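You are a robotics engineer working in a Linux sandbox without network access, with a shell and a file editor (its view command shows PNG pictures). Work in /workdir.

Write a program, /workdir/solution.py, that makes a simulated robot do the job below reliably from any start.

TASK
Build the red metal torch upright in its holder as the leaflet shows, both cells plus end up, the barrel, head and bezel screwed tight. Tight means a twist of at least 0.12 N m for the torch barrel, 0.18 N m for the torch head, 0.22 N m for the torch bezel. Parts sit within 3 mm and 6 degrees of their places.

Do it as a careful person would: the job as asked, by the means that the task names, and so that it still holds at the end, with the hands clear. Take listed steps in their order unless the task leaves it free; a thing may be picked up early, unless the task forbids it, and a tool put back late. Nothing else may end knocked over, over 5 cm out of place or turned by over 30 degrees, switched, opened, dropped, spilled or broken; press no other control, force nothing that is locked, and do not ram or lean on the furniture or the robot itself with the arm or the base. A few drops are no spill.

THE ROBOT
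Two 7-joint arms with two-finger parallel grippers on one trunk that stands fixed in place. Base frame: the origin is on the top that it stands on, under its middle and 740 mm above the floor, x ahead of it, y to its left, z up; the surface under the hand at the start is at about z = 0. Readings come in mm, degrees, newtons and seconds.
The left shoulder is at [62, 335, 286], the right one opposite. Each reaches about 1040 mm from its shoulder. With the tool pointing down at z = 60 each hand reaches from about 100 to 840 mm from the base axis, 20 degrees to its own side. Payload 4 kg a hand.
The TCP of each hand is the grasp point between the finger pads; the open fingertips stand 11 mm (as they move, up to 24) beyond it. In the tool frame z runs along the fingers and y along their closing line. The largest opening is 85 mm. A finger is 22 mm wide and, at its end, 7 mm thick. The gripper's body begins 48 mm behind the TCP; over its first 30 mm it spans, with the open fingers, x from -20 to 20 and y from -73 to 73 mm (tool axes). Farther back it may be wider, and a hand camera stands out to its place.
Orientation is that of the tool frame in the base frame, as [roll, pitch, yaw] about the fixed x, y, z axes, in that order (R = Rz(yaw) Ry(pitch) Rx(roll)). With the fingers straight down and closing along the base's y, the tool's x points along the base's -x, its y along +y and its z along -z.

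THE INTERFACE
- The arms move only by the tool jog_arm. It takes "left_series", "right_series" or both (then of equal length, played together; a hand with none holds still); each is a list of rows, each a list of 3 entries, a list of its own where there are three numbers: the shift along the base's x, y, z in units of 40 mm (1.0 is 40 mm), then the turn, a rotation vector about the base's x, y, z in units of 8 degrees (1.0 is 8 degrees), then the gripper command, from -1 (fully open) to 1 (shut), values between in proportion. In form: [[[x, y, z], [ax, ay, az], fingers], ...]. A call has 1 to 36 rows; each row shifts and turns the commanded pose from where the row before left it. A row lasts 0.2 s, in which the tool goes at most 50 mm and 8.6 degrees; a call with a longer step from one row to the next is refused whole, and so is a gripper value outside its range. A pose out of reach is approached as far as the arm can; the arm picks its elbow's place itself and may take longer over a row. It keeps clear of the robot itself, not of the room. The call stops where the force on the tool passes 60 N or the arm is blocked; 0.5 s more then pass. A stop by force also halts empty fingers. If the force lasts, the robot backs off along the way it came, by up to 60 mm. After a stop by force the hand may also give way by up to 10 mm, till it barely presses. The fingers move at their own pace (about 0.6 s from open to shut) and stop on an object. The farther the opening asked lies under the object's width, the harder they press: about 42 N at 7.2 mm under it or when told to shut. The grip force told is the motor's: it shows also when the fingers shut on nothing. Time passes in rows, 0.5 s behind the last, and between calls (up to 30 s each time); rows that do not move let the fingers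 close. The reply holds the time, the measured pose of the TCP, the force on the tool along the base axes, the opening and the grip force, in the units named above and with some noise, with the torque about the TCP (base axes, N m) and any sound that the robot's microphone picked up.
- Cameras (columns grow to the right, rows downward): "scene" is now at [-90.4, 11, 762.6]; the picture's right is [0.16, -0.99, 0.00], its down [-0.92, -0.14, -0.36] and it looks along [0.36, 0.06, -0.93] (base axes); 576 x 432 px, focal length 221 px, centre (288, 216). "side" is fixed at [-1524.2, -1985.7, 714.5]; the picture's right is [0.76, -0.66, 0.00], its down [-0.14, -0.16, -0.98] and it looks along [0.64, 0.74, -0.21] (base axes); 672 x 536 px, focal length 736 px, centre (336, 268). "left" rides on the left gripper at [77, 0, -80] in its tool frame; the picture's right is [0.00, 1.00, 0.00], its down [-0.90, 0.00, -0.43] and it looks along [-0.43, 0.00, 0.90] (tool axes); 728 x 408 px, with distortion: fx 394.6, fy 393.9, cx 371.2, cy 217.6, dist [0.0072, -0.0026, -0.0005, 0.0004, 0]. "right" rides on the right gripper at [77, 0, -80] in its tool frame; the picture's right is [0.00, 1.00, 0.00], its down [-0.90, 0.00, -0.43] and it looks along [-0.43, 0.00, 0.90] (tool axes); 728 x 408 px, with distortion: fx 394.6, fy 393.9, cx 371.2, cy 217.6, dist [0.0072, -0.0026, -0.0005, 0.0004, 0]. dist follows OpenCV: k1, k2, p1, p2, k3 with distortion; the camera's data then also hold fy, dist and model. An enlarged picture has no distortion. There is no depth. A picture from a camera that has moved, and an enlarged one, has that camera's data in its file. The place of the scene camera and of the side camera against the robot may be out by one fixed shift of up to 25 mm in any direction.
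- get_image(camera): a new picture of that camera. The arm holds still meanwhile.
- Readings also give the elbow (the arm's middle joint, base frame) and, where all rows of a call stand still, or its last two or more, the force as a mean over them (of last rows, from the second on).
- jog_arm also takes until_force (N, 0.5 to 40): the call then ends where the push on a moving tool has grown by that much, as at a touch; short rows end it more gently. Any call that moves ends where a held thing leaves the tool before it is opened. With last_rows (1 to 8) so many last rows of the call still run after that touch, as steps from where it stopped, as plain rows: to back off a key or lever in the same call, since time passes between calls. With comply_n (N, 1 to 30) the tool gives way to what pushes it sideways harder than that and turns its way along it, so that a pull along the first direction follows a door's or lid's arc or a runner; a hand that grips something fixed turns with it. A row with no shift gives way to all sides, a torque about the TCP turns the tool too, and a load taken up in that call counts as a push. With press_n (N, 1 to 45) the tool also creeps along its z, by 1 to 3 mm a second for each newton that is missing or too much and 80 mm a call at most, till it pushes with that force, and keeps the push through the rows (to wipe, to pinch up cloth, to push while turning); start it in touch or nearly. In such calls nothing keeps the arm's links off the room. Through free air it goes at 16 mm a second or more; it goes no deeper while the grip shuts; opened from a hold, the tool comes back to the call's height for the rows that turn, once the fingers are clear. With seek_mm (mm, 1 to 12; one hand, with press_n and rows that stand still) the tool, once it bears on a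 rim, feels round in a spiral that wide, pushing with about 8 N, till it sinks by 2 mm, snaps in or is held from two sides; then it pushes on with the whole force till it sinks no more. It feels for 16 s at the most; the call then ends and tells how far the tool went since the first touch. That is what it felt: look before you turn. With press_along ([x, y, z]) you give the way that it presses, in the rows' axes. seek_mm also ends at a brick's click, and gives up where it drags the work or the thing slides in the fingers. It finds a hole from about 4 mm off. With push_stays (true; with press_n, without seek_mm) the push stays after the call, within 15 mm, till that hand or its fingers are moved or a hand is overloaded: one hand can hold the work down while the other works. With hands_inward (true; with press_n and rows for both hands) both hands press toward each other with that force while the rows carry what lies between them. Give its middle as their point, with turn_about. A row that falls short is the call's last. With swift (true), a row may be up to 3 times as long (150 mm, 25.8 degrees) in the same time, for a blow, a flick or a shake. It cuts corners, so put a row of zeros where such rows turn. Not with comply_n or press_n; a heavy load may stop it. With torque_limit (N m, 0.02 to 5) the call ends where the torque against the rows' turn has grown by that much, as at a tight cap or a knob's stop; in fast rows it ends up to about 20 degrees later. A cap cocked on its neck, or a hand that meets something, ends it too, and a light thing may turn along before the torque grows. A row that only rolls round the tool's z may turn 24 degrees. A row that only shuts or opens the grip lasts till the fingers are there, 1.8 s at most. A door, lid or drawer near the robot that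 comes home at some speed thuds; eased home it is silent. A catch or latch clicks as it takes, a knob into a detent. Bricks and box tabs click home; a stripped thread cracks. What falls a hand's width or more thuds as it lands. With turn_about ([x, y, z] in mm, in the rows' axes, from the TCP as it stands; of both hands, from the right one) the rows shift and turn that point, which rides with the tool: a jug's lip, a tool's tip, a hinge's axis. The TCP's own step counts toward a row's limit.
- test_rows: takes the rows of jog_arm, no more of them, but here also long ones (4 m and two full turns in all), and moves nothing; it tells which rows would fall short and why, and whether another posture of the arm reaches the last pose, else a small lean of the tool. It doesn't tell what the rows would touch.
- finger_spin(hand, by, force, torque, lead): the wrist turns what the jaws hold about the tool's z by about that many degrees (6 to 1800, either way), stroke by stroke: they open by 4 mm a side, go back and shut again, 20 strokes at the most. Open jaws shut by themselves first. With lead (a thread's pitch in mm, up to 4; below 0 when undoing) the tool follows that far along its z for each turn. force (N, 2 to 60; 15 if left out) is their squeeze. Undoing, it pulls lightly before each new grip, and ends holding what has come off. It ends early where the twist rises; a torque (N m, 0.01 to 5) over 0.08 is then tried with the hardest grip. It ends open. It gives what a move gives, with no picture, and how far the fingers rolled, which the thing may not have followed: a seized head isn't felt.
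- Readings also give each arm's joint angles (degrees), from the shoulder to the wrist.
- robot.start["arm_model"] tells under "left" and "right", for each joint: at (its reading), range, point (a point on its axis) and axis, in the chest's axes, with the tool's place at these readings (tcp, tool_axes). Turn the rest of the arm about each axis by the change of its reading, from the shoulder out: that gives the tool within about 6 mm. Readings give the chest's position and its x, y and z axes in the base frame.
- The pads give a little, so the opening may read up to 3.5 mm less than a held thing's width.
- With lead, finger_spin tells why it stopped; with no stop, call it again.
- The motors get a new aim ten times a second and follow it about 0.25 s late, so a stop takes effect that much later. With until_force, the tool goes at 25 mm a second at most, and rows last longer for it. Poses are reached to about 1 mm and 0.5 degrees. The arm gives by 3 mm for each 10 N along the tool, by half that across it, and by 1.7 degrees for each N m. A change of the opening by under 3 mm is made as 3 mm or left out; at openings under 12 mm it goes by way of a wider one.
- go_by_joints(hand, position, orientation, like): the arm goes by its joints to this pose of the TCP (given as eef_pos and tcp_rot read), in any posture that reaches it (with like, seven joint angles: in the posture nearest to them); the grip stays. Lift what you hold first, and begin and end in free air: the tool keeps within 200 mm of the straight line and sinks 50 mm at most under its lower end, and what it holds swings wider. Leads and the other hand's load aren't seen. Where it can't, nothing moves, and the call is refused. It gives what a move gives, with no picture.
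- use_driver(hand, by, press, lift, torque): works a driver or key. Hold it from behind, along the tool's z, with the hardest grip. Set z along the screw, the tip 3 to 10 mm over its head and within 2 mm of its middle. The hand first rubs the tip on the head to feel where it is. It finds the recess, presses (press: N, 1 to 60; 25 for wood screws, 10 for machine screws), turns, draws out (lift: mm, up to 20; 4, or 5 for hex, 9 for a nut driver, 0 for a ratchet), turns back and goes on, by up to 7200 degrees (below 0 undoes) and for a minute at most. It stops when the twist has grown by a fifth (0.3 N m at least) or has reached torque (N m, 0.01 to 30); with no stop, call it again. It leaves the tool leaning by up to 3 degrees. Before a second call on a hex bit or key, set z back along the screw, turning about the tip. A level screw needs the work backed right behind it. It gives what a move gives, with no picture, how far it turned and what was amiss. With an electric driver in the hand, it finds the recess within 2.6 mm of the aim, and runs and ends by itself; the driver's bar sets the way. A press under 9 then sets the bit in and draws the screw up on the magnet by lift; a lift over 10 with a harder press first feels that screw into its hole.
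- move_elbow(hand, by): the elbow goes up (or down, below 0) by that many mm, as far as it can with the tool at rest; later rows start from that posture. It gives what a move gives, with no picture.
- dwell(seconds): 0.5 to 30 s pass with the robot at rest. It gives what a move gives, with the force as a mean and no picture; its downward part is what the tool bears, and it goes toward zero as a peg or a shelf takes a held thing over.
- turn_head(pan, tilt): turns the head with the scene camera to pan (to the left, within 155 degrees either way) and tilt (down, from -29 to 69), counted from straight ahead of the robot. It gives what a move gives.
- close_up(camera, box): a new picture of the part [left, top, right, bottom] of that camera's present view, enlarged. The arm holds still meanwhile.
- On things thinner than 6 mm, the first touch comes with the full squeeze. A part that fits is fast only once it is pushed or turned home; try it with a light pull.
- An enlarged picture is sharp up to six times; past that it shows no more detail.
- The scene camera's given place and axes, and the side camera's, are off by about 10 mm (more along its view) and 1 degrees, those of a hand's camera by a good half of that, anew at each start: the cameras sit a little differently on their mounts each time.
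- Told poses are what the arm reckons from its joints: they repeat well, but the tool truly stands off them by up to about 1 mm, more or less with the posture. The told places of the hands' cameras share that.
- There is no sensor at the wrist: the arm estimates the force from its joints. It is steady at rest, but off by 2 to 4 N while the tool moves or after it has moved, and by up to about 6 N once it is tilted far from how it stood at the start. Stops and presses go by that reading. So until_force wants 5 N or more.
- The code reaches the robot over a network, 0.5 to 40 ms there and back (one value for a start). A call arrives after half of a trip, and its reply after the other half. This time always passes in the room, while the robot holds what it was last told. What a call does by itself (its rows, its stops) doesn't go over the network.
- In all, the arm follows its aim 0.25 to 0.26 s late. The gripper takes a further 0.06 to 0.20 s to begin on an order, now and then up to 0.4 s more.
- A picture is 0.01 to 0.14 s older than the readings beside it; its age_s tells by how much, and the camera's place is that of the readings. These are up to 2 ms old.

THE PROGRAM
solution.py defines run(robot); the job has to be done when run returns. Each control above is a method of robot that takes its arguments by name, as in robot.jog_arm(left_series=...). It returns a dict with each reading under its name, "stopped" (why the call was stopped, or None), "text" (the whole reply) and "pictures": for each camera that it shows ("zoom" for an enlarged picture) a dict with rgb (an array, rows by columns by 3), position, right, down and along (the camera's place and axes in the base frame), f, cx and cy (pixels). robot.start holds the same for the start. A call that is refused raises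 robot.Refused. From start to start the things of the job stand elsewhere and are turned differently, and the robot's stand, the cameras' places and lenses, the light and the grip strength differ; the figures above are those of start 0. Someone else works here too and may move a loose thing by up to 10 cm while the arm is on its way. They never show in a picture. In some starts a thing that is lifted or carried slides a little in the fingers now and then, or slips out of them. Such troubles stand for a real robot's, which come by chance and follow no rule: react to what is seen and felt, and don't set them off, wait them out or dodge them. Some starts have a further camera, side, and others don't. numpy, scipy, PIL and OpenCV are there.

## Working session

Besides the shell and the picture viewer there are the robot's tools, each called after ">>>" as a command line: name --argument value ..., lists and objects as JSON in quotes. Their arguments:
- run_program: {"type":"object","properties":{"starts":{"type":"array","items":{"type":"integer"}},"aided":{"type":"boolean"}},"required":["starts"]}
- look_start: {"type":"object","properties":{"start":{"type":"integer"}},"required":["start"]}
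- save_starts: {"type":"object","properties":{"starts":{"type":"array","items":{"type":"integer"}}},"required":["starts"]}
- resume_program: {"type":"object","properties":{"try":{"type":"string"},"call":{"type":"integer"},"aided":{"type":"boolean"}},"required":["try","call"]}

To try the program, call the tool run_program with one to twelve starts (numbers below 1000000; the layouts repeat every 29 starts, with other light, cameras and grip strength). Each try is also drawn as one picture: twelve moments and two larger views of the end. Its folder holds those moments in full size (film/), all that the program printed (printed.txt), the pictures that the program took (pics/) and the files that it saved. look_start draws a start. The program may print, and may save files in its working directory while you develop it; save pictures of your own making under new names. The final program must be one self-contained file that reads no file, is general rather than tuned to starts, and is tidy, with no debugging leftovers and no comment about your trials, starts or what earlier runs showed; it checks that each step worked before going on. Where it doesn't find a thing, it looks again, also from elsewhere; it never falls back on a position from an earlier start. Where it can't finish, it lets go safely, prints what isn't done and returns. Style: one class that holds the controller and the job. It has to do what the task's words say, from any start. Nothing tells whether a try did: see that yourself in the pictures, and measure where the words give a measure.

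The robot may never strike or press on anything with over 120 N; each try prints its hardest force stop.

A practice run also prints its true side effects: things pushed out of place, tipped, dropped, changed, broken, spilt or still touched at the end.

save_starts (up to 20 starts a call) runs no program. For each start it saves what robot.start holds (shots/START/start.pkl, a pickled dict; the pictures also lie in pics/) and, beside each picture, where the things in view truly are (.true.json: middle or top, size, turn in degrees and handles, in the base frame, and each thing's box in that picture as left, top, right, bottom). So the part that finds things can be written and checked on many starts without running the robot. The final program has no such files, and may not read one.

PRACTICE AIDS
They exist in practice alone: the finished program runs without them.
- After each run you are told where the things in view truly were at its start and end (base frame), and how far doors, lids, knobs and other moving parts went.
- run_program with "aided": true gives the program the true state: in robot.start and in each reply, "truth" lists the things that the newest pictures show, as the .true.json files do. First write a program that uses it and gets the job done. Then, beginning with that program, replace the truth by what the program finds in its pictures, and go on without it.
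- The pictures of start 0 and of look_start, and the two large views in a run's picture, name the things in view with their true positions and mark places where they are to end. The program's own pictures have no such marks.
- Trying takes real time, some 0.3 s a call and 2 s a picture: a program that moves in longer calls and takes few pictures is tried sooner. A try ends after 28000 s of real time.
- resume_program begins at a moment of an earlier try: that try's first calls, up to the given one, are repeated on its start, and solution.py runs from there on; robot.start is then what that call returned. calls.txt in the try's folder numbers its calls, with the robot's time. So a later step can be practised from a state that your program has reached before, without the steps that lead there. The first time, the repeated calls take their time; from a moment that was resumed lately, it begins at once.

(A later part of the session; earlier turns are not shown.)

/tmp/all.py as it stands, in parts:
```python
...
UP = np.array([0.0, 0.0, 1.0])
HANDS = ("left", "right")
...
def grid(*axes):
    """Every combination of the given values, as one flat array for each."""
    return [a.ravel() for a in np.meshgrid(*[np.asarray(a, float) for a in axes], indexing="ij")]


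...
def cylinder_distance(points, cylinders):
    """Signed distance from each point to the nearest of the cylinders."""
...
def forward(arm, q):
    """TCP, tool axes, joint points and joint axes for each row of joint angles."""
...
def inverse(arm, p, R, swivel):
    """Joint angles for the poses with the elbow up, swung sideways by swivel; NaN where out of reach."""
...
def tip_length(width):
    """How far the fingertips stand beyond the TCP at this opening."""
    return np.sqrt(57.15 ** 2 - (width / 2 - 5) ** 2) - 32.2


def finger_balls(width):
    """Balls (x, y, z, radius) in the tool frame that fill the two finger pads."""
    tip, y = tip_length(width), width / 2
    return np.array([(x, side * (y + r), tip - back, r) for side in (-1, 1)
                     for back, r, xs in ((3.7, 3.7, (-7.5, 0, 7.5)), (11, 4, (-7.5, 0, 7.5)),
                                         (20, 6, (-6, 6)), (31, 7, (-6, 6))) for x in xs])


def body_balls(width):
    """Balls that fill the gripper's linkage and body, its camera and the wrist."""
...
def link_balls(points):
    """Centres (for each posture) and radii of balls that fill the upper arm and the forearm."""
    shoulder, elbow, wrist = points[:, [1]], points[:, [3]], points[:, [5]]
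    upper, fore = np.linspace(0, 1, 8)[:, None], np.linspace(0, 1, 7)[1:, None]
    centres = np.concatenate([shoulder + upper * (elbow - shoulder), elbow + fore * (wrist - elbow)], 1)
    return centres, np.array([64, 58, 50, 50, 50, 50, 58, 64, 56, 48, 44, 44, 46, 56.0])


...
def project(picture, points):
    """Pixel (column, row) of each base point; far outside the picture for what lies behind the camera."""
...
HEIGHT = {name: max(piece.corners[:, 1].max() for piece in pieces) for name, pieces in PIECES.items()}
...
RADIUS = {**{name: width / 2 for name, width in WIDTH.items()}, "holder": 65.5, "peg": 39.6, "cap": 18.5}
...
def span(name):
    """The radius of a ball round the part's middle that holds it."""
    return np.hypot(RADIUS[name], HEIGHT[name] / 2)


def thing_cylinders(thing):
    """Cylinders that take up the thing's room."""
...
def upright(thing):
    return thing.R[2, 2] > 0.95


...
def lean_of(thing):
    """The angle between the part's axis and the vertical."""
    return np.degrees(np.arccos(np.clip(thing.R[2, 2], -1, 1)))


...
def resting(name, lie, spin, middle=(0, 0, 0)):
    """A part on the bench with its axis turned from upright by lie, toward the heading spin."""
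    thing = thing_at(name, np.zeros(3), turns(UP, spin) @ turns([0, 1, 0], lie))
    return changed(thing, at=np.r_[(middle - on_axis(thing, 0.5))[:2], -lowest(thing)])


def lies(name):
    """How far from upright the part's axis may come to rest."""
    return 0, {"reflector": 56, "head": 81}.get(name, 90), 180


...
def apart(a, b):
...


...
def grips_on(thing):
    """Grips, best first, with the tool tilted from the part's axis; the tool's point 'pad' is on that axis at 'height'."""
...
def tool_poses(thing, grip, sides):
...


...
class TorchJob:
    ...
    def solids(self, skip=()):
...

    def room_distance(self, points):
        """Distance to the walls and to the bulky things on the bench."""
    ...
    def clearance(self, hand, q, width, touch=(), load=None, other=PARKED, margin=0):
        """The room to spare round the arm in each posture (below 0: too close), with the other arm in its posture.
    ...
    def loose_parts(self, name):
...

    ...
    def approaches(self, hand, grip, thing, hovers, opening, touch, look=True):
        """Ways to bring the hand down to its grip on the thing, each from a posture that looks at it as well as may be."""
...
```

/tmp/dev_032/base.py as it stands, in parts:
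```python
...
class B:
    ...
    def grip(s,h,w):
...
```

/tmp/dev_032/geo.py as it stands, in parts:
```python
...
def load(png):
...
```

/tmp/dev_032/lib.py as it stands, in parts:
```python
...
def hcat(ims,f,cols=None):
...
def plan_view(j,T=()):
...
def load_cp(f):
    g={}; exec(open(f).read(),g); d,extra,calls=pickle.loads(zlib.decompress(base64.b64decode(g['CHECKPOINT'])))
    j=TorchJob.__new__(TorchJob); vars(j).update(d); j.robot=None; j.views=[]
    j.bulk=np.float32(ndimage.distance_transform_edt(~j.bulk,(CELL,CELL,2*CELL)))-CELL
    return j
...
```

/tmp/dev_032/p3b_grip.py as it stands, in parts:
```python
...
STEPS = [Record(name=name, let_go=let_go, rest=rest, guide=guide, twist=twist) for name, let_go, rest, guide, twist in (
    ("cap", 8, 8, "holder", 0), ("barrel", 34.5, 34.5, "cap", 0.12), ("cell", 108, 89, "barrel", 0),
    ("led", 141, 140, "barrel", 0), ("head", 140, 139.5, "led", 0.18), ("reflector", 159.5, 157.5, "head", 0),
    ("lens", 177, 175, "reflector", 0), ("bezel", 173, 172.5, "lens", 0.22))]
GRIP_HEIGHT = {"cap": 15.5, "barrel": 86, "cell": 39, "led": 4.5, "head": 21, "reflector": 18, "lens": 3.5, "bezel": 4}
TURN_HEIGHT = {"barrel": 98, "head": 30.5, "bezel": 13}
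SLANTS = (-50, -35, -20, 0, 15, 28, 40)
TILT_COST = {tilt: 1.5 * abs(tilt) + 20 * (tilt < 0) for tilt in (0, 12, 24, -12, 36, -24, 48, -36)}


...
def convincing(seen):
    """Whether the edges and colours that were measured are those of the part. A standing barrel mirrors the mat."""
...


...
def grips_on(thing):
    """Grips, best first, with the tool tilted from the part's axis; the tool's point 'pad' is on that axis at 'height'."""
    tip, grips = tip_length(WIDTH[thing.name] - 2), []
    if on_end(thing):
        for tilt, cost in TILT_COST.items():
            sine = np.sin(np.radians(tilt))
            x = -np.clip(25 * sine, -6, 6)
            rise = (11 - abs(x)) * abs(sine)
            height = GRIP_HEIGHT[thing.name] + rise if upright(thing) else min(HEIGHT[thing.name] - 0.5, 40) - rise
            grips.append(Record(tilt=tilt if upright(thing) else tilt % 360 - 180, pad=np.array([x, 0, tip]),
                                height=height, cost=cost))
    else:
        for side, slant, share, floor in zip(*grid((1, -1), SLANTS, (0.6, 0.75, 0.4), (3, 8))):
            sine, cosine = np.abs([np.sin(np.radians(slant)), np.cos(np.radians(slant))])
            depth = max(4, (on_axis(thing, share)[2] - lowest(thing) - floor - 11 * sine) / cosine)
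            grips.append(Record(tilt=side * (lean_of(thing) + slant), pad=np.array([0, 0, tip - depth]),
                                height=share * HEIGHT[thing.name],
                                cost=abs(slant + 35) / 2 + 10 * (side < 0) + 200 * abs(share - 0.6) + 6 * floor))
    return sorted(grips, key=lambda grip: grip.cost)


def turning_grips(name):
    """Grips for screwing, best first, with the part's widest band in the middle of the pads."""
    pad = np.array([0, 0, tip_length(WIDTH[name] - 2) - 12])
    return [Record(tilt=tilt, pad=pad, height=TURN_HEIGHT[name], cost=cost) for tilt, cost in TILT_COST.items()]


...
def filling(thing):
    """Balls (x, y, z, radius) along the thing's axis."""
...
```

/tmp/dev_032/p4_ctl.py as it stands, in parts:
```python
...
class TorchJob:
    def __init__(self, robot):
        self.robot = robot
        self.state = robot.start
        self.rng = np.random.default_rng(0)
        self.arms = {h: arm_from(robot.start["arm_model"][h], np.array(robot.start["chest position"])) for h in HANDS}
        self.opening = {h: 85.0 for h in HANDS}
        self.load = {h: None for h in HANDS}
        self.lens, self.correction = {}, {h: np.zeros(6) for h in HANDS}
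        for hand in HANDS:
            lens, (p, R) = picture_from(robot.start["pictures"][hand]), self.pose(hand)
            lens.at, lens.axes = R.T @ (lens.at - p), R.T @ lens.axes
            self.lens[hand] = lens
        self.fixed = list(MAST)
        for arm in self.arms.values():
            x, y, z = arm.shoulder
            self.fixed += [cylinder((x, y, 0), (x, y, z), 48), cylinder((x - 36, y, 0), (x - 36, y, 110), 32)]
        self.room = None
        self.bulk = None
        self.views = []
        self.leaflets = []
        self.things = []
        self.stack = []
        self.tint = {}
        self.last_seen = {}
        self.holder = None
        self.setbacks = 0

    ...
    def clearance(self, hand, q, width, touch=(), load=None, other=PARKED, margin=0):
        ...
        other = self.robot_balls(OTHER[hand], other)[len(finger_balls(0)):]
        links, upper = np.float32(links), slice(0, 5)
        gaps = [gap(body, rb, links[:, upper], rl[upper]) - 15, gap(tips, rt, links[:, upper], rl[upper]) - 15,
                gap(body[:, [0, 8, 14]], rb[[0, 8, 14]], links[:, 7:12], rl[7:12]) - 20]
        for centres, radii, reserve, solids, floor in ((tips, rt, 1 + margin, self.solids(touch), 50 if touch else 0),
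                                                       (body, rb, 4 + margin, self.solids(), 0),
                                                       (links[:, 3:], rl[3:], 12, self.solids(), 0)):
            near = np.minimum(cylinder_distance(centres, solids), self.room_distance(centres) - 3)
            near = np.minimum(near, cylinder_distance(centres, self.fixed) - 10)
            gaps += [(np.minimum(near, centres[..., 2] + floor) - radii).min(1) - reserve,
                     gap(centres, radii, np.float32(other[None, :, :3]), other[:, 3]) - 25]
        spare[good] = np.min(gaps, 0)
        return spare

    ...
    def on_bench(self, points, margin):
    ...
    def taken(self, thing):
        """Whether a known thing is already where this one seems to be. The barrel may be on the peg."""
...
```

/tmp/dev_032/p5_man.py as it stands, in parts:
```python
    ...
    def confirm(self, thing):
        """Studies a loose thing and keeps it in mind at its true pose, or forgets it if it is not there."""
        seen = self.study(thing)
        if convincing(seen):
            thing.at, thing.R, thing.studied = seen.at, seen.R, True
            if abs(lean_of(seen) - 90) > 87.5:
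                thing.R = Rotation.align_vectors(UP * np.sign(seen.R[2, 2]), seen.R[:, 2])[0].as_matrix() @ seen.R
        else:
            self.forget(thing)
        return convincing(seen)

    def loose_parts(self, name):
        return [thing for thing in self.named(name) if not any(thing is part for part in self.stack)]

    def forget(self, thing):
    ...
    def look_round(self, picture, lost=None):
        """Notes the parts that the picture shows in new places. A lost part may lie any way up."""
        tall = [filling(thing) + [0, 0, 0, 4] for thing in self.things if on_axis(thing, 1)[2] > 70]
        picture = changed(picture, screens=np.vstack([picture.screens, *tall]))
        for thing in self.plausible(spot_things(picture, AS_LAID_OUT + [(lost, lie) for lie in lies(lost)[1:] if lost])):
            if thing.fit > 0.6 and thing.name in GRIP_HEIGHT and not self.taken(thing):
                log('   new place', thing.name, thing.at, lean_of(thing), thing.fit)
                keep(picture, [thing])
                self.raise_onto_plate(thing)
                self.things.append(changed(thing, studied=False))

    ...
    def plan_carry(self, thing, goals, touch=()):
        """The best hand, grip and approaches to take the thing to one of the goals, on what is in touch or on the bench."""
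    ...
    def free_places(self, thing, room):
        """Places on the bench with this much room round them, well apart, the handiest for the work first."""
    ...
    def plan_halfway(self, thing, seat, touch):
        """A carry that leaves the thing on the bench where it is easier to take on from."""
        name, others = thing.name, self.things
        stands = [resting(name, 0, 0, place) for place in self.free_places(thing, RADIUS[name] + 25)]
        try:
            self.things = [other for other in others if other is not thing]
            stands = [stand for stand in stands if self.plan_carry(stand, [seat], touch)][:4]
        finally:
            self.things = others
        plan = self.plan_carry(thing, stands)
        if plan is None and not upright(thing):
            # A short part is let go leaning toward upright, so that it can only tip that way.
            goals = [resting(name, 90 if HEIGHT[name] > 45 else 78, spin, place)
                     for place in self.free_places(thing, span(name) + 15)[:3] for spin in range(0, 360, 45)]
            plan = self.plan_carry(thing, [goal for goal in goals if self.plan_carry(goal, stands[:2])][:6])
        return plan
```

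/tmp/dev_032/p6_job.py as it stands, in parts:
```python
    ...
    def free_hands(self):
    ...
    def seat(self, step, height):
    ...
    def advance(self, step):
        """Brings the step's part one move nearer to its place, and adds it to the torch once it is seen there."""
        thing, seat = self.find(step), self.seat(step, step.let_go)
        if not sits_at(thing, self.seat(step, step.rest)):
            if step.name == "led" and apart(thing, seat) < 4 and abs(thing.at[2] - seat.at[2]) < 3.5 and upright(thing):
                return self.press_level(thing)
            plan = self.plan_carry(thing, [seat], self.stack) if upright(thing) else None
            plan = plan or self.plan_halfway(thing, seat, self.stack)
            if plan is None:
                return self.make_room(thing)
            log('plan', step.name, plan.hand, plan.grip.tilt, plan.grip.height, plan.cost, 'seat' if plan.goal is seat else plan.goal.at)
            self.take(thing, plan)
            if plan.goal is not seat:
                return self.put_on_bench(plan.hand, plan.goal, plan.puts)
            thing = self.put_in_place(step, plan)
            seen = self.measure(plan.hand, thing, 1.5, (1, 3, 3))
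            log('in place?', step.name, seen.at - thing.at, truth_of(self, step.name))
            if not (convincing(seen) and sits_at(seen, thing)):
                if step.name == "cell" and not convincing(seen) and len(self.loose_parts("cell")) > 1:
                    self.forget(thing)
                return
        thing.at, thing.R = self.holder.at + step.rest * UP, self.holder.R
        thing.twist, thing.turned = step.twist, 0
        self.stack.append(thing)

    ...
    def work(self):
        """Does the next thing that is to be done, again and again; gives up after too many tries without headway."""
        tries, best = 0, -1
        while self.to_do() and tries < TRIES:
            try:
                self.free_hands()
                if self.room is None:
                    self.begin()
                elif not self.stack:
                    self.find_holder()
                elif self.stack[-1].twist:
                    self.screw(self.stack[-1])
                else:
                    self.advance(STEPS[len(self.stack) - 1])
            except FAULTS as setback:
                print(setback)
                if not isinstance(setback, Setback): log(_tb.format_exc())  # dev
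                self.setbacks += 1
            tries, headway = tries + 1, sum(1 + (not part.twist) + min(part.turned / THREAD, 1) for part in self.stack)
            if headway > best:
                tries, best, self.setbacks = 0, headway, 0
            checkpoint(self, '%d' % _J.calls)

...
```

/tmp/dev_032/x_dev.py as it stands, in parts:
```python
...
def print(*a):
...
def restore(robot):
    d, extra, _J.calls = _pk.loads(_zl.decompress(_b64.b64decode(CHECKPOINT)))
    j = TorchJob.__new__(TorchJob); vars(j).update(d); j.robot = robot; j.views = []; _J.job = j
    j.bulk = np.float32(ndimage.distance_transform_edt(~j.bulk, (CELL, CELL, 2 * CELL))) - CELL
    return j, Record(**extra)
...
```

```bash
cd /workdir/dev; cat > /tmp/t2.py <<'E'
exec(open('/workdir/dev/lib.py').read())
import time
j=load_cp('/workdir/runs/032_start115/cp_500.txt')
print(j.room, j.bench)
cell=j.loose_parts('cell')[0]; print(cell.at)
def parts(j,hand,q,width,touch):
    p,R,points,_=forward(j.arms[hand],q)
    out={}
    for nm,balls in (('tips',finger_balls(width)),('body',body_balls(width))):
        c=np.float32(p[:,None]+balls[:,:3]@R.transpose(0,2,1)); r=balls[:,3]
        out[nm+'F']=(cylinder_distance(c,j.fixed)-r).min(1); out[nm+'R']=(j.room_distance(c)-r).min(1); out[nm+'S']=(cylinder_distance(c,j.solids(touch))-r).min(1); out[nm+'Z']=(c[...,2]-r).min(1)
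    c,r=link_balls(points); c=np.float32(c[:,3:]); r=r[3:]
    out['linkF']=(cylinder_distance(c,j.fixed)-r).min(1); out['linkR']=(j.room_distance(c)-r).min(1)
    return out
for tilt in (0,12,24,36,48,60,72,-24,-36,-48):
    s=np.sin(np.radians(tilt)); g=Record(tilt=tilt,pad=np.array([-np.clip(25*s,-6,6),0,tip_length(24)]),height=39+5*abs(s))
    for hand in HANDS:
        sides,sw=grid(np.arange(0,360,5),(0,-25,25,-50,50,-75,75))
        low,R=tool_poses(cell,g,sides); q=inverse(j.arms[hand],low,R,sw)
        c=j.clearance(hand,q,33,[cell]); k=c.argmax()
        if c[k]>-40: print(tilt,hand,'%.1f'%c[k],sides[k],sw[k],{a:round(float(b[0])) for a,b in parts(j,hand,q[[k]],33,[cell]).items() if b[0]<25})
j=load_cp('/workdir/runs/032_start113/cp_929.txt')
r=j.loose_parts('reflector')[0]; print(r.at,lean_of(r))
for g in grips_on(r):
    print(g.tilt,g.height,[len(j.approaches(h,g,r,(60,20),57,[r])) for h in HANDS], [[sum(len(j.approaches(h,g,resting('reflector',lie,sp,(220,0,0)),[37],50,[r],False)) for sp in range(0,360,45)) for h in HANDS] for lie in (78,90,100)])
E
python3 /tmp/t2.py
```

```text
(array([-251., -968.]), array([612., 532.])) [[ -60. -968.]
 [ 612.  532.]]
[  9.11 273.26  -0.35]
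24 right -22.4 145.0 0.0 {'tipsF': 2, 'bodyF': -8}
36 left -10.4 85.0 25.0 {'tipsF': 8, 'bodyF': 4}
36 right -10.4 85.0 -25.0 {'tipsF': 8, 'bodyF': 4}
48 left -5.3 135.0 25.0 {'tipsF': 6, 'bodyF': 18, 'linkF': 17}
48 right -0.3 85.0 -75.0 {'tipsF': 11}
60 left -3.6 140.0 25.0 {'tipsF': 7, 'bodyF': 16}
60 right -3.6 140.0 0.0 {'tipsF': 7, 'bodyF': 16}
72 left -9.7 155.0 -25.0 {'tipsF': 6, 'bodyF': 4, 'bodyS': -2, 'bodyZ': 22, 'linkF': 20}
72 right -9.7 155.0 0.0 {'tipsF': 6, 'bodyF': 4, 'bodyS': -2, 'bodyZ': 22, 'linkF': 20}
-24 right -5.9 265.0 -25.0 {'tipsF': 6, 'bodyF': 8}
-36 left 2.4 280.0 25.0 {'tipsF': 13}
-36 right 2.4 280.0 -50.0 {'tipsF': 13}
-48 left -0.3 265.0 0.0 {'tipsF': 11}
-48 right -0.3 265.0 -75.0 {'tipsF': 11}
[214.2   10.27  22.64] 179.99999829245272
-180 22.5 [202, 174] [[0, 0], [0, 0], [0, 0]]
-168 21.293653180472138 [199, 183] [[0, 0], [0, 0], [0, 0]]
-156 20.466316784621 [156, 149] [[0, 0], [0, 0], [0, 0]]
168 21.293653180472138 [192, 188] [[0, 0], [0, 0], [0, 0]]
-144 19.561073738537633 [43, 37] [[0, 0], [0, 0], [14, 16]]
156 20.466316784621 [164, 163] [[0, 0], [0, 0], [1, 4]]
-132 18.78427587261303 [8, 8] [[0, 0], [14, 17], [23, 21]]
144 19.561073738537633 [89, 92] [[0, 0], [1, 4], [8, 8]]
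```

```bash
cd /workdir/runs; sed -n '/^\[8[0-9] /,/^\[17[0-9] /p' 032_start106/log.txt | cut -c1-190 | head -40; echo; grep -n "calibrated\|sought\|lowered\|in hand\|plan\|in place\|measure" 032_start111/log.txt | cut -c1-230 | awk -F'[][ ]' '$2<120 || ($2>365 && $2<460) || ($2>735 && $2<770)' | head -70
```

```text
[84 216] lowered cap [174.9  -20.09   7.83] p [174.9 -20.3  47.4] F [0.3 1.3 4.9] T [-0.05 -0.02  0.15] w 32.0 g 38.4
[88 220]    measure cap [-0.57 -0.11 -1.19] lean 0.8 fit 0.94 like 1.19
[89 220] in place? cap [-0.57 -0.11 -1.19] [([175.0, -20.0], 8.0, -30.0, 0)]
[89 220] checkpoint 89
[95 231]       guess 90 -> lean 90 low -1.8 fit 0.67 like 1.90 patches 1.76 merit 1.37
[95 231]       guess 90 -> lean 91 low -1.0 fit 0.51 like 1.66 patches 1.14 merit 0.96
[96 231]    study barrel [192.15 129.62  14.67] [-2.46 -0.65 -1.83] lean 90.0 fit 0.67 like 1.90 [([213.0, 76.0], -7.0, 21.0, 90)]
[96 231] plan barrel left 55.00 69.60 45.32 [ 184. -168.   -0.]
[100 251]    measure barrel [-0.48 -0.09  1.29] lean 90.0 fit 0.89 like 1.97
[101 251]    new place cell [251.78  81.07  -0.  ] 0.00 0.88
[102 251] PRINT there is less room round the barrel than it seemed [([213.0, 76.0], -7.0, 21.0, 90)]
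[102 251] checkpoint 102
[109 296]       guess 0 -> lean 2 low 1.3 fit 0.08 like -1.90 patches -1.77 merit -0.63
[109 296]       guess 180 -> lean 180 low 0.5 fit 0.08 like -1.82 patches -1.77 merit -0.63
[110 296]    study cell [239.4   78.38   1.67] [-12.38  -2.69   1.67] lean 1.8 fit 0.08 like -1.90 [([130.0, 118.0], 0.0, -53.0, 0), ([243.0, 261.0], 0.0, -153.0, 0)]
[110 296] checkpoint 110
[110 296] plan barrel right 55.00 69.60 50.96 [ 184. -168.   -0.]
[119 322]    measure barrel [1.5  1.61 1.53] lean 90.0 fit 0.74 like 1.92
[120 322]    new place cell [243.63  85.35  -0.  ] 0.00 0.73
[121 322] PRINT there is less room round the barrel than it seemed [([213.0, 76.0], -7.0, 21.0, 90)]
[121 322] checkpoint 121
[129 366]       guess 0 -> lean 5 low -0.2 fit 0.16 like -1.90 patches -1.77 merit -0.55
[129 366]       guess 180 -> lean 178 low -0.9 fit 0.11 like -1.62 patches -1.62 merit -0.54
[130 366]    study cell [224.24  86.04   0.96] [-19.39   0.69   0.96] lean 5.0 fit 0.16 like -1.90 [([130.0, 118.0], 0.0, -53.0, 0), ([243.0, 261.0], 0.0, -153.0, 0)]
[130 366] checkpoint 130
[130 366] plan barrel left 55.00 69.60 48.59 [ 184. -168.   -0.]
[139 390]    measure barrel [-1.88 -1.09  1.32] lean 90.0 fit 0.92 like 1.95
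[140 390]    new place cell [249.55  83.06  -0.  ] 0.00 0.75
[141 390] PRINT there is less room round the barrel than it seemed [([213.0, 76.0], -7.0, 21.0, 90)]
[141 390] checkpoint 141
[148 434]       guess 0 -> lean 1 low 1.6 fit 0.07 like -1.93 patches -1.79 merit -0.64
[148 434]       guess 180 -> lean 179 low -0.4 fit 0.08 like -1.74 patches -1.70 merit -0.60
[149 434]    study cell [256.06  77.44   1.94] [ 6.51 -5.62  1.94] lean 1.3 fit 0.07 like -1.93 [([130.0, 118.0], 0.0, -53.0, 0), ([243.0, 261.0], 0.0, -153.0, 0)]
[149 434] checkpoint 149
[149 434] plan barrel right 70.00 69.60 54.02 [ 184. -168.   -0.]
[157 458]    measure barrel [2.1  1.47 0.89] lean 90.0 fit 0.88 like 1.96
[162 464]    measure barrel [-0.32  0.79  1.01] lean 90.0 fit 0.63 like 1.89
[167 472] gripped barrel p [219.4  62.1  28.3] F [ 0.1  3.2 -1.4] T [-0.19  0.01  0.12] w 32.4 g 38.1
[168 472]    in hand [-0.04 -0.68 -0.35] [0.02 0.47 0.04] fit 0.81 32.40
[170 473]    in hand [0.24 0.03 0.51] [-0.03  0.19 -0.08] fit 0.76 32.40

4:[50 103] calibrated right [ 3.93 -3.03 -2.04 -0.46  0.51 -0.09] [174.57  81.41   0.  ]
7:[65 165] calibrated left [-5.26  1.99 -6.06  0.27  0.32 -0.06] [175.33  79.16   0.  ]
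9:[65 165] plan cap right 12 16.71 33.76 seat
10:[74 205]    measure cap [-1.11  2.03 -1.54] lean 0.0 fit 0.86 like 1.15
11:[79 212]    measure cap [ 0.26  1.17 -1.49] lean 0.0 fit 0.82 like 1.41
13:[85 221]    in hand [-0.38  0.54  1.73] [ 0.02 -0.61 -0.09] fit 0.85 32.40
14:[87 223]    in hand [-0.03  0.12  0.25] [ 0.07 -0.14 -0.1 ] fit 0.86 32.40
15:[90 228]    in hand [-1.41  0.83 -0.26] [ 0.04 -0.11 -0.07] fit 0.85 32.40
16:[91 228]    measure holder [-0.3   2.33  0.28] lean 0.0 fit 0.80 like 1.98
17:[95 232]    in hand [-1.41  0.59 -0.37] [ 0.04  0.07 -0.06] fit 0.85 32.40
18:[100 238] lowered cap [174.97  80.31  19.17] p [174.8  80.3  60.5] F [1.4 0.  2. ] T [-0.1   0.16  0.17] w 32.1 g 39.1
19:[101 240] !! jog_arm ['stopped in row 3 (right hand): it sank and bears again, or is held from two sides; the commanded pose is now the measured one']
20:[101 240] sought ('stopped in row 3 (right hand): it sank and bears again, or is held from two sides; the commanded pose is now the measured one', ["right joints allow a turn about the tool's z of: [260.0, -90.0]", 'the right t
21:[102 240]    in hand [-0.74  0.59 -0.63] [-0.02  0.81 -0.03] fit 0.74 32.10
22:[104 243] lowered cap [174.69  80.18   7.97] p [174.8  80.4  49.3] F [ 0.2 -0.3  1.4] T [-0.04 -0.05  0.12] w 32.1 g 38.6
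23:[108 246]    measure cap [ 0.59  1.09 -2.45] lean 1.5 fit 0.99 like 1.14
24:[109 246] in place? cap [ 0.59  1.09 -2.45] [([175.0, 80.0], 8.0, 150.0, 0)]
87:[368 634]    measure cell [1.47 0.31 0.91] lean 0.9 fit 0.66 like -1.12
88:[369 634] in place? cell [1.47 0.31 0.91] [([121.0, 270.0], 0.0, 129.0, 0), ([175.0, 80.0], 39.0, -85.0, 0)]
90:[369 634] plan cell right -36 41.94 79.92 seat
91:[372 639]    measure cell [-1.88  1.92 -0.6 ] lean 0.0 fit 0.72 like 1.46
92:[377 643]    measure cell [ 0.38 -0.33 -1.2 ] lean 0.0 fit 0.75 like 1.40
94:[383 650]    in hand [ 0.19 -0.56  0.55] [-0.35 -0.41  0.25] fit 0.74 25.90
95:[385 652]    in hand [ 0.05  0.22 -0.03] [-0.2  -0.1   0.15] fit 0.82 25.90
96:[387 654]    in hand [ 0.46  0.08 -0.36] [-0.17 -0.09  0.12] fit 0.78 25.90
97:[388 654]    measure barrel [-0.96  2.47 -0.07] lean 0.0 fit 0.72 like 1.29
98:[392 656]    in hand [ 0.55  0.07 -0.6 ] [-0.24 -0.07  0.17] fit 0.77 25.90
99:[397 663] lowered cell [175.38  82.31 145.63] p [184.6  79.4 210.9] F [-0.5 -0.4  1.1] T [-0.01 -0.06  0.08] w 25.9 g 38.5
100:[398 680] sought (None, ["right joints allow a turn about the tool's z of: [140.0, -320.0]", 'the right tool went since the first touch: [-0.3, 2.6, -0.3]']) [174.52  85.12 145.34] p [183.8  82.  210.6] F [-1.1  0.4  8.6] T [-
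101:[399 680]    in hand [ 1.9   0.1  -1.76] [-0.19  2.37  0.14] fit 0.79 25.90
102:[401 683] lowered cell [174.18  84.83 145.73] p [183.4  81.9 211. ] F [-1.1  1.1  0. ] T [-0.22  0.08  0.2 ] w 25.9 g 38.4
106:[415 707] plan cell right 0 39.00 26.02 seat
107:[419 713]    measure cell [-5.78  2.54  0.03] lean 0.0 fit 0.50 like 1.67
108:[424 716]    measure cell [ 0.03  2.56 -1.2 ] lean 0.0 fit 0.78 like 1.80
110:[430 724]    in hand [1.72 0.6  0.96] [-0.49 -0.38 -0.  ] fit 0.78 25.90
111:[432 726]    in hand [ 0.15 -0.    0.11] [-0.15  0.04 -0.  ] fit 0.82 25.90
112:[435 728]    in hand [ 0.09 -0.59 -0.07] [-0.21 -0.04 -0.  ] fit 0.84 25.90
113:[436 728]    measure barrel [-0.96  1.26  0.67] lean 0.0 fit 0.75 like 0.93
114:[440 731]    in hand [ 0.23 -0.74 -0.35] [-0.11  0.04 -0.  ] fit 0.82 25.90
115:[445 738] lowered cell [174.75  81.02 145.39] p [174.4  81.  208.9] F [ 1.3 -0.4  2.3] T [0.04 0.23 0.1 ] w 25.9 g 38.5
116:[446 746] !! jog_arm ['stopped in row 3 (right hand): it sank and bears again, or is held from two sides; the commanded pose is now the measured one']
117:[446 746] sought ('stopped in row 3 (right hand): it sank and bears again, or is held from two sides; the commanded pose is now the measured one', ["right joints allow a turn about the tool's z of: [210.0, -240.0]", 'the right
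118:[447 746]    in hand [ 2.46 -0.79 -0.65] [-0.08  2.05  0.  ] fit 0.63 25.90
119:[448 747] lowered cell [174.17  81.54 106.61] p [173.9  83.1 170.1] F [ 0.3 -1.9  3.3] T [0.25 0.16 0.01] w 25.9 g 38.9
120:[452 751]    measure cell [ 1.96  0.01 -0.14] lean 0.9 fit 1.00 like 1.95
121:[453 751] in place? cell [ 1.96  0.01 -0.14] [([176.0, 80.0], 89.0, -88.0, 0), ([175.0, 80.0], 39.0, -85.0, 0)]
123:[453 751] plan led left 24 6.53 57.41 seat
207:[738 1085]    measure bezel [ 0.17 -0.35 -0.01] lean 0.0 fit 0.95 like 1.03
209:[744 1094]    in hand [-1.07 -0.88  0.08] [ 0.05 -0.57  0.  ] fit 0.86 50.50
210:[746 1096]    in hand [ 0.12  0.31 -0.01] [ 0.03  0.28 -0.  ] fit 0.90 50.50
211:[748 1098]    in hand [-0.81  0.36  0.11] [ 0.01  0.21 -0.  ] fit 0.90 50.50
212:[749 1098]    measure lens [-0.01 -0.52  0.45] lean 0.0 fit 1.00 like 1.25
213:[753 1101]    in hand [-0.32  0.14  0.01] [0.01 0.17 0.  ] fit 0.93 50.50
214:[758 1107] lowered bezel [175.58  77.86 184.59] p [175.5  77.8 210. ] F [0.8 1.  2. ] T [-0.31  0.14  0.04] w 50.5 g 39.1
215:[759 1116] !! jog_arm ['stopped in row 3 (left hand): it sank and bears again, or is held from two sides; the commanded pose is now the measured one']
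216:[759 1116] sought ('stopped in row 3 (left hand): it sank and bears again, or is held from two sides; the commanded pose is now the measured one', ["left joints allow a turn about the tool's z of: [30.0, -320.0]", 'the left to
217:[760 1116]    in hand [-0.2   0.12 -0.25] [-0.18  1.12  0.  ] fit 0.88 50.50
218:[761 1117] lowered bezel [173.1   77.98 171.69] p [172.8  78.  197.1] F [0.5 1.9 6.3] T [-0.12  0.11 -0.03] w 50.5 g 38.7
219:[765 1121]    measure bezel [-0.36  0.4   0.05] lean 0.6 fit 0.90 like 1.90
220:[766 1121] in place? bezel [-0.36  0.4   0.05] [([175.0, 80.0], 172.0, 137.0, 0)]
```

```bash
cd /workdir/dev; cat > /tmp/t3.py <<'E'
exec(open('/workdir/dev/lib.py').read())
j=load_cp('/workdir/runs/032_start115/cp_500.txt')
print(np.array(j.fixed).round(1))
fs=sorted(glob.glob('/workdir/runs/032_start115/k*.pkl'),key=lambda f:int(f.split('/k')[-1][:-4]))
ims=[]
for f in fs:
    p,T,c,tag=pickle.load(open(f,'rb'))
    if c>425 and T[0].name=='cell' and (p.dist.any() or len(ims) in (1,2,3,4,5) and int(f[-7:-4])%4==0):
        im=(255*(p.rgb/255.)**.8).astype(np.uint8)
        for cy in j.fixed:
            if abs(cy[5])<.99 or cy[2]>300: continue
            for z in np.r_[cy[2]-cy[6],cy[2]+cy[6]]:
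                a=np.radians(np.arange(0,360,3)); P=np.c_[cy[0]+cy[7]*np.cos(a),cy[1]+cy[7]*np.sin(a),z+0*a]
                for u in project(p,P):
                    if abs(u).max()<3000: cv2.circle(im,(int(u[0]),int(u[1])),1,(255,0,255),-1)
        ims.append(cv2.resize(im,(640,360)))
hcat(ims[:6],'/tmp/a.png',2)
E
python3 /tmp/t3.py
```

```text
[[   0.     0.    42.5    0.     0.     1.    42.5   54. ]
 [ -87.5    0.   420.    -0.2    0.     1.   329.3   18. ]
 [-165.     0.   825.     0.     0.     1.   125.   110. ]
 [ -88.     0.   101.     0.     0.     1.    19.    39. ]
 [ -45.     0.   101.     0.     0.     1.    19.    39. ]
 [   0.     0.   101.     0.     0.     1.    19.    39. ]
 [  42.     0.   101.     0.     0.     1.    19.    39. ]
 [  60.1  330.   142.8    0.     0.     1.   142.8   48. ]
 [  24.1  330.    55.     0.     0.     1.    55.    32. ]
 [  60.1 -330.   142.8    0.     0.     1.   142.8   48. ]
 [  24.1 -330.    55.     0.     0.     1.    55.    32. ]]
```

View /tmp/a.png

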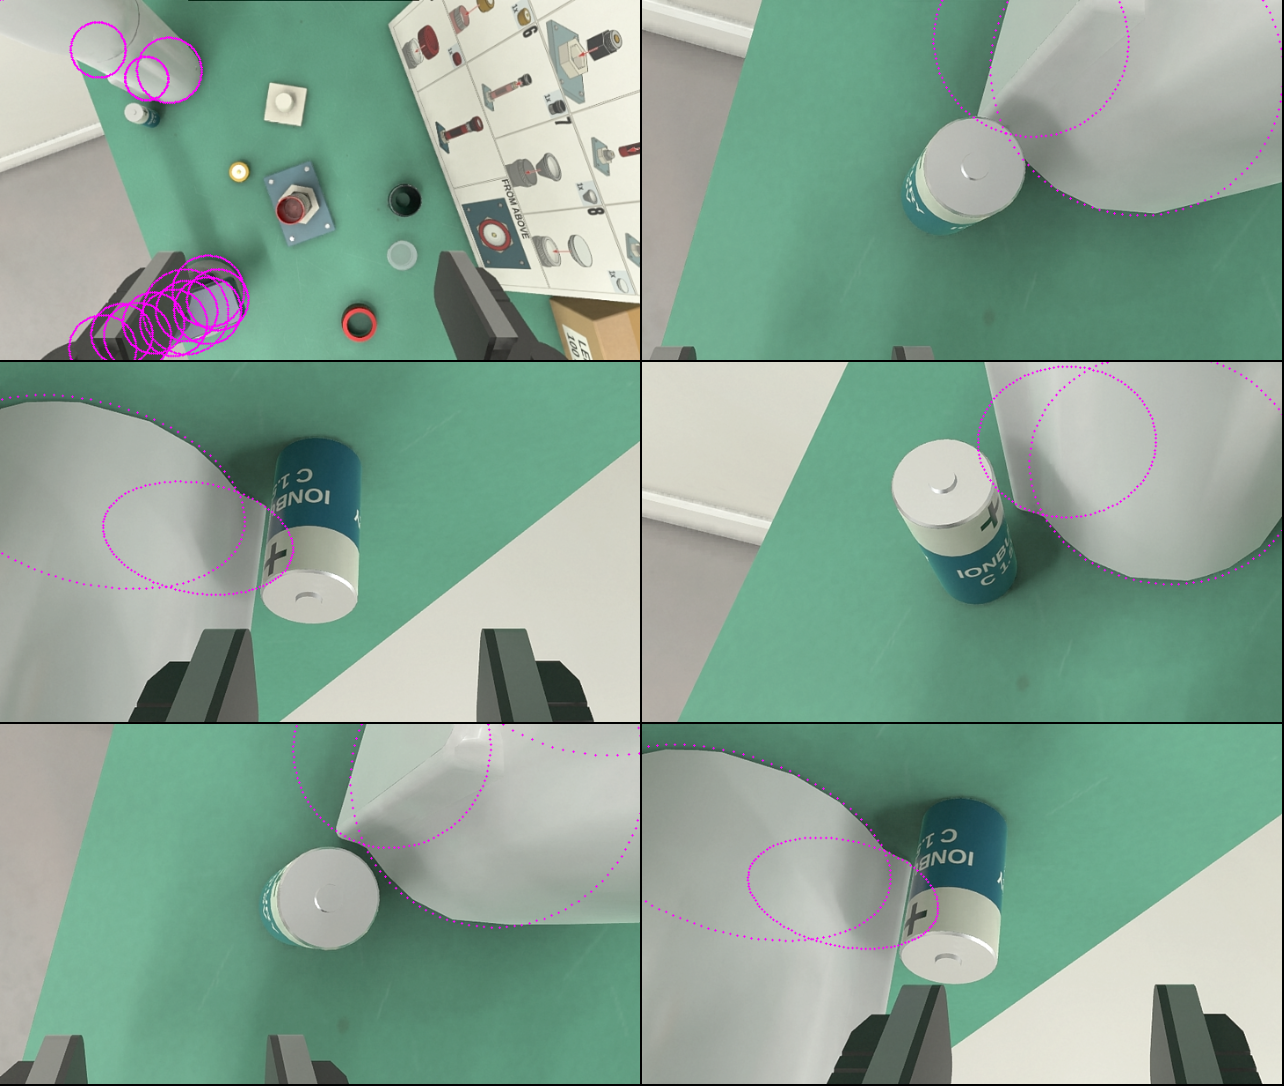

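```bash
cd /workdir/dev; python3 - <<'E'
def sub(f,a,b):
    s=open(f).read(); assert s.count(a)==1,(f,a,s.count(a)); open(f,'w').write(s.replace(a,b))
sub('p3b_grip.py','''TILT_COST = {tilt: 1.5 * abs(tilt) + 20 * (tilt < 0) for tilt in (0, 12, 24, -12, 36, -24, 48, -36)}
''','''TILT_COST = {tilt: 1.5 * abs(tilt) + 20 * (tilt < 0) for tilt in (0, 12, 24, -12, 36, -24, 48, -36, 60, -48)}
# The room that the hands leave to the mast and to the arms' bases: as a rule, and for a part that is close by them.
BERTHS = (10, 2)
''')
sub('p3b_grip.py','''            x = -np.clip(25 * sine, -6, 6)
''','''            x = -np.clip(25 * sine, -6, 6) * (1 if upright(thing) else 1.5)
''')
sub('p3b_grip.py','''        for side, slant, share, floor in zip(*grid((1, -1), SLANTS, (0.6, 0.75, 0.4), (3, 8))):
''','''        shares = (0.6, 0.75, 0.4) + (0.9, 0.1) * (thing.name == "barrel")
        for side, slant, share, floor in zip(*grid((1, -1), SLANTS, shares, (3, 8))):
''')
sub('p3b_grip.py','''    return [Record(tilt=tilt, pad=pad, height=TURN_HEIGHT[name], cost=cost) for tilt, cost in TILT_COST.items()]
''','''    return [Record(tilt=tilt, pad=pad, height=TURN_HEIGHT[name], cost=cost) for tilt, cost in TILT_COST.items() if cost < 80]
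''')
sub('p4_ctl.py','''cylinder_distance(centres, self.fixed) - 10)''','''cylinder_distance(centres, self.fixed) - self.berth)''')
sub('p4_ctl.py','''        self.room = None
''','''        self.berth = BERTHS[0]
        self.room = None
''')
sub('p4_ctl.py','''        self.stack = []
''','''        self.phantoms = []
        self.stack = []
''')
sub('p5_man.py','''        else:
            self.forget(thing)
        return convincing(seen)
''','''        else:
            self.forget(thing)
            self.phantoms.append(thing)
        return convincing(seen)
''')
sub('p5_man.py','''            if thing.fit > 0.6 and thing.name in GRIP_HEIGHT and not self.taken(thing):
''','''            disproved = not lost and any(other.name == thing.name and apart(other, thing) < 22 for other in self.phantoms)
            if thing.fit > 0.6 and thing.name in GRIP_HEIGHT and not self.taken(thing) and not disproved:
''')
sub('p5_man.py','''        plan = self.plan_carry(thing, stands)
        if plan is None and not upright(thing):
            # A short part is let go leaning toward upright, so that it can only tip that way.
            goals = [resting(name, 90 if HEIGHT[name] > 45 else 78, spin, place)
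                     for place in self.free_places(thing, span(name) + 15)[:3] for spin in range(0, 360, 45)]
            plan = self.plan_carry(thing, [goal for goal in goals if self.plan_carry(goal, stands[:2])][:6])
        return plan
''','''        plan = self.plan_carry(thing, stands)
        # A short part is best let go leaning toward upright, so that it can only tip that way.
        for lie in () if upright(thing) else (90,) if HEIGHT[name] > 45 else (78, 88, 100):
            if plan is None:
                goals = [resting(name, lie, spin, place)
                         for place in self.free_places(thing, span(name) + 15)[:3] for spin in range(0, 360, 45)]
                plan = self.plan_carry(thing, [goal for goal in goals if self.plan_carry(goal, stands[:2])][:6])
        return plan

    def plan_move(self, thing, seat):
        """The next carry on the thing's way to its seat."""
        for berth in BERTHS:
            self.berth = berth
            plan = self.plan_carry(thing, [seat], self.stack) if upright(thing) else None
            plan = plan or self.plan_halfway(thing, seat, self.stack)
            if plan:
                return plan
        self.berth = BERTHS[0]
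        return None
''')
sub('p6_job.py','''            plan = self.plan_carry(thing, [seat], self.stack) if upright(thing) else None
            plan = plan or self.plan_halfway(thing, seat, self.stack)
''','''            plan = self.plan_move(thing, seat)
''')
sub('p6_job.py','''                self.free_hands()
                if self.room''','''                self.free_hands()
                self.berth = BERTHS[0]
                if self.room''')
sub('lib.py','''j.robot=None; j.views=[]
''','''j.robot=None; j.views=[]; j.berth=10; vars(j).setdefault('phantoms',[])
''')
sub('x_dev.py','''j.robot = robot; j.views = []; _J.job = j
''','''j.robot = robot; j.views = []; _J.job = j; j.berth = 10; vars(j).setdefault('phantoms', [])
''')
E
cat > /workdir/dev/feas.py <<'E'
"""Offline: does a plan exist for a part at a random place and pose?  feas.py SEED COUNT [mode]"""
exec(open('/workdir/dev/lib.py').read())
import time
rng=np.random.default_rng(int(sys.argv[1])); mode=sys.argv[3] if len(sys.argv)>3 else 'any'
cps=[f for r in ('032_*','029_*') for f in glob.glob('/workdir/runs/%s/cp_*.txt'%r)]
out=open('/tmp/feas_%s.txt'%sys.argv[1],'w'); n=0
while n<int(sys.argv[2]):
    f=cps[rng.integers(len(cps))]; j=load_cp(f)
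    if not j.stack or len(j.stack)>8 or j.stack[-1].twist or any(j.load.values()): continue
    step=STEPS[len(j.stack)-1]; name=step.name
    if not j.loose_parts(name): continue
    old=j.loose_parts(name)[0]; j.things=[t for t in j.things if t is not old]
    k={'any':rng.choice(3,p=[.3,.55,.15]),'up':0,'lie':1,'down':2}[mode]
    if (name,k) in (('cell',2),('lens',1),('barrel',2)): continue
    for _ in range(100):
        at=j.holder.at+(old.at-j.holder.at)*rng.uniform(0,1.1)+np.r_[rng.normal(0,70,2),0]
        t=resting(name,lies(name)[k],rng.uniform(0,360),at); B=filling(t)
        if k==1: B[:,3]=np.minimum(B[:,3],RADIUS[name])
        gap=min((cylinder_distance(B[:,:3]*[1,1,0]+5*UP,j.solids())-B[:,3]).min(),(cylinder_distance(B[:,:3],j.fixed)-B[:,3]).min(),(j.room_distance(B[:,:3])-B[:,3]).min())
        if gap>0 and j.on_bench(at,20): break
    j.things.insert(0,t); t0=time.time(); n+=1
    plan=j.plan_move(t,j.seat(step,step.let_go))
    gf=(cylinder_distance(B[:,:3],j.fixed)-B[:,3]).min(); gr=(j.room_distance(B[:,:3])-B[:,3]).min()
    near=min([(round(float((cylinder_distance(B[:,:3]*[1,1,0]+5*UP,thing_cylinders(o))-B[:,3]).min())),o.name) for o in j.things if o is not t])
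    print('OK  ' if plan else 'NONE',f[14:],name,lies(name)[k],'spin %.0f'%np.degrees(np.arctan2(t.R[1,2],t.R[0,2])),at[:2].round(),'fixed %.0f room %.0f'%(gf,gr),near,
          (j.berth,plan.hand,round(plan.grip.tilt),round(lean_of(plan.goal)),plan.goal.at[2]>7 and apart(plan.goal,j.holder)<5) if plan else '','%.0fs'%(time.time()-t0),file=out,flush=True)
E
cd /workdir/dev; export OMP_NUM_THREADS=1 OPENBLAS_NUM_THREADS=1; (timeout 560 python3 feas.py 1 200 &  sleep 2; timeout 555 python3 feas.py 2 200; wait); cat /tmp/feas_[12].txt | cut -c1-4 | sort | uniq -c; grep -h NONE /tmp/feas_[12].txt
```

```text
      3 NONE
     29 OK  
NONE 029_start75/cp_310.txt cell 90 spin -114 [140. 739.] fixed 340 room 182 (26, 'cell')  127s
NONE 029_start61/cp_176.txt cap 0 spin 0 [ 72. -13.] fixed 1 room 65 (48, 'holder')  19s
NONE 029_start61/cp_106.txt cap 0 spin 0 [ 37. -85.] fixed 20 room 1 (73, 'led')  15s
```

```bash
cat /tmp/feas_[12].txt | cut -c1-170
```

```text
OK   029_start81/cp_363.txt cell 0 spin 0 [ 332. -438.] fixed 231 room 275 (120, 'holder') (10, 'right', 24, 0, np.True_) 1s
OK   032_start105/cp_423.txt head 81 spin 48 [246.  22.] fixed 151 room 87 (8, 'holder') (10, 'left', 46, 0, np.False_) 5s
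OK   032_start113/cp_946.txt reflector 56 spin 101 [166. 297.] fixed 41 room 179 (7, 'holder') (10, 'right', 96, 78, np.False_) 100s
OK   029_start70/cp_447.txt head 180 spin -58 [238. 394.] fixed 118 room 86 (3, 'holder') (10, 'right', -132, 88, np.False_) 131s
NONE 029_start75/cp_310.txt cell 90 spin -114 [140. 739.] fixed 340 room 182 (26, 'cell')  127s
OK   032_start113/cp_321.txt barrel 0 spin 0 [377. 471.] fixed 282 room 12 (27, 'head') (10, 'left', 24, 0, np.True_) 1s
OK   029_start66/cp_549.txt head 0 spin 0 [162. 204.] fixed 90 room 188 (6, 'lens') (10, 'left', 24, 0, np.True_) 1s
OK   032_start124/cp_409.txt led 0 spin 0 [144. 159.] fixed 128 room 212 (54, 'reflector') (10, 'left', 24, 0, np.True_) 1s
OK   029_start70/cp_725.txt bezel 180 spin -118 [250. 238.] fixed 137 room 80 (73, 'holder') (10, 'right', 144, 78, np.False_) 110s
OK   032_start106/cp_141.txt barrel 90 spin -83 [160. 180.] fixed 75 room 194 (8, 'cell') (10, 'left', 55, 0, np.False_) 9s
OK   029_start72/cp_105.txt barrel 0 spin 0 [ 137. -216.] fixed 73 room 127 (33, 'reflector') (10, 'right', 36, 0, np.True_) 2s
OK   029_start79/cp_852.txt lens 0 spin 0 [235. -62.] fixed 159 room 255 (55, 'peg') (10, 'left', 0, 0, np.True_) 1s
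OK   032_start113/cp_1047.txt reflector 56 spin -48 [230.  40.] fixed 146 room 155 (104, 'lens') (10, 'left', 21, 0, np.False_) 16s
NONE 029_start61/cp_176.txt cap 0 spin 0 [ 72. -13.] fixed 1 room 65 (48, 'holder')  19s
OK   029_start65/cp_280.txt barrel 90 spin -42 [ 66. 123.] fixed 65 room 247 (8, 'led') (10, 'right', 105, 90, np.False_) 73s
OK   029_start79/cp_188.txt barrel 90 spin -139 [173. 138.] fixed 105 room 189 (18, 'holder') (10, 'right', -70, 0, np.False_) 7s
OK   029_start65/cp_195.txt barrel 90 spin 139 [216. 341.] fixed 64 room 123 (35, 'peg') (10, 'right', 118, 90, np.False_) 71s
OK   029_start65/cp_280.txt barrel 90 spin 62 [128. -89.] fixed 84 room 213 (56, 'holder') (10, 'left', -40, 0, np.False_) 12s
OK   032_start112/cp_426.txt led 0 spin 0 [56. 48.] fixed 5 room 274 (68, 'holder') (2, 'right', 36, 0, np.True_) 9s
OK   032_start111/cp_109.txt barrel 90 spin 107 [315. 333.] fixed 182 room 40 (13, 'cell') (10, 'right', 90, 0, np.False_) 10s
OK   029_start70/cp_725.txt bezel 90 spin 161 [261. 418.] fixed 145 room 70 (22, 'holder') (10, 'left', 105, 78, np.False_) 82s
OK   029_start81/cp_108.txt barrel 90 spin 164 [ 167. -241.] fixed 55 room 124 (7, 'holder') (10, 'right', 130, 90, np.False_) 48s
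OK   029_start65/cp_837.txt lens 180 spin -8 [ 425. -246.] fixed 305 room 19 (327, 'holder') (10, 'left', -120, 78, np.False_) 71s
OK   029_start95/cp_891.txt head 0 spin 0 [301. 213.] fixed 196 room 76 (53, 'bezel') (10, 'left', 24, 0, np.True_) 1s
OK   029_start66/cp_326.txt cell 90 spin -159 [251. 429.] fixed 138 room 81 (9, 'holder') (10, 'left', -118, 90, np.False_) 92s
OK   032_start111/cp_65.txt cap 0 spin 0 [162. 421.] fixed 71 room 110 (53, 'barrel') (10, 'right', 24, 0, np.True_) 0s
NONE 029_start61/cp_106.txt cap 0 spin 0 [ 37. -85.] fixed 20 room 1 (73, 'led')  15s
OK   029_start65/cp_231.txt barrel 90 spin -98 [247. 434.] fixed 125 room 36 (113, 'peg') (10, 'right', 55, 0, np.False_) 6s
OK   029_start79/cp_825.txt lens 0 spin 0 [ 79. 246.] fixed 17 room 129 (110, 'bezel') (10, 'right', 48, 0, np.True_) 1s
OK   029_start72/cp_401.txt cell 0 spin 0 [ 293. -344.] fixed 173 room 255 (68, 'holder') (10, 'right', 36, 0, np.True_) 2s
OK   029_start70/cp_372.txt cell 0 spin 0 [210. 467.] fixed 142 room 111 (19, 'holder') (10, 'left', 24, 0, np.True_) 1s
OK   032_start113/cp_978.txt reflector 0 spin 0 [ 79. -37.] fixed 11 room 161 (209, 'lens') (10, 'left', 24, 0, np.True_) 2s
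```

```bash
cd /workdir/dev; export OMP_NUM_THREADS=1 OPENBLAS_NUM_THREADS=1; nohup python3 feas.py 3 45 lie >/dev/null 2>&1 &
cat > /tmp/t4.py <<'E'
exec(open('/workdir/dev/lib.py').read())
import time
j=load_cp('/workdir/runs/029_start75/cp_310.txt'); step=STEPS[len(j.stack)-1]
old=j.loose_parts('cell')[0]; j.things=[t for t in j.things if t is not old]
t=resting('cell',90,-114,(140,739,0)); j.things.insert(0,t)
print([(o.name,o.at.round()) for o in j.things], j.room)
ok=[(h,g.tilt,g.height) for g in grips_on(t)[:60] for h in HANDS if j.approaches(h,g,t,(60,20),33,[t])]
print(ok)
print(j.free_places(t,38))
seat=j.seat(step,step.let_go)
j.things=j.things[1:]
print([bool(j.plan_carry(resting('cell',0,0,p),[seat],j.stack)) for p in j.free_places(t,38)])
cv2.imwrite('/tmp/a.png',cv2.resize(plan_view(j),None,fx=2,fy=2,interpolation=0)[:,:,::-1])
E
python3 /tmp/t4.py
```

```text
[('cell', array([150., 762.,  13.])), ('barrel', array([176., 580.,  30.])), ('cap', array([176., 580.,   8.])), ('peg', array([248., 732.,  -0.])), ('lens', array([167., 203.,  -0.])), ('reflector', array([ 50., 596.,   0.])), ('cell', array([ 94., 761.,   0.])), ('led', array([ 57., 433.,  -0.])), ('bezel', array([321., 446.,   0.])), ('head', array([326., 736.,  -0.])), ('holder', array([176., 580.,  -0.]))] (array([-251., -476.]), array([620., 948.]))
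[]
[array([296., 584.,   0.]), array([ 88., 680.,   0.]), array([  8., 696.,   0.]), array([152., 712.,   0.]), array([264., 648.,   0.]), array([168., 824.,   0.]), array([248., 840.,   0.]), array([  8., 792.,   0.])]
[True, True, True, True, True, True, True, True]
```

```bash
cd /workdir/dev; export OMP_NUM_THREADS=1 OPENBLAS_NUM_THREADS=1; nohup python3 feas.py 4 40 lie >/dev/null 2>&1 & sleep 575; cat /tmp/feas_[34].txt | wc -l
```

```text
20
```

```bash
sleep 578; cat /tmp/feas_[34].txt | wc -l
```

```text
38
```

```bash
sleep 578; cat /tmp/feas_[34].txt | wc -l
```

```text
42
```

```bash
sleep 500; cat /tmp/feas_[34].txt | cut -c1-4 | sort | uniq -c; grep -h NONE /tmp/feas_[34].txt; grep -h OK /tmp/feas_[34].txt | grep -o "[0-9]*, np.False_" | sort | uniq -c
```

```text
      4 NONE
     40 OK  
NONE 029_start66/cp_419.txt cell 90 spin -13 [ 92. 434.] fixed 47 room 208 (18, 'holder')  191s
NONE 029_start61/cp_124.txt cap 90 spin 85 [213.  90.] fixed 148 room 122 (2, 'peg')  812s
NONE 029_start65/cp_107.txt barrel 90 spin -87 [160. 391.] fixed 39 room 78 (48, 'cell')  116s
NONE 029_start61/cp_171.txt cap 90 spin -172 [261. -38.] fixed 174 room 68 (9, 'bezel')  855s
     25 0, np.False_
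      7 78, np.False_
      8 90, np.False_
```

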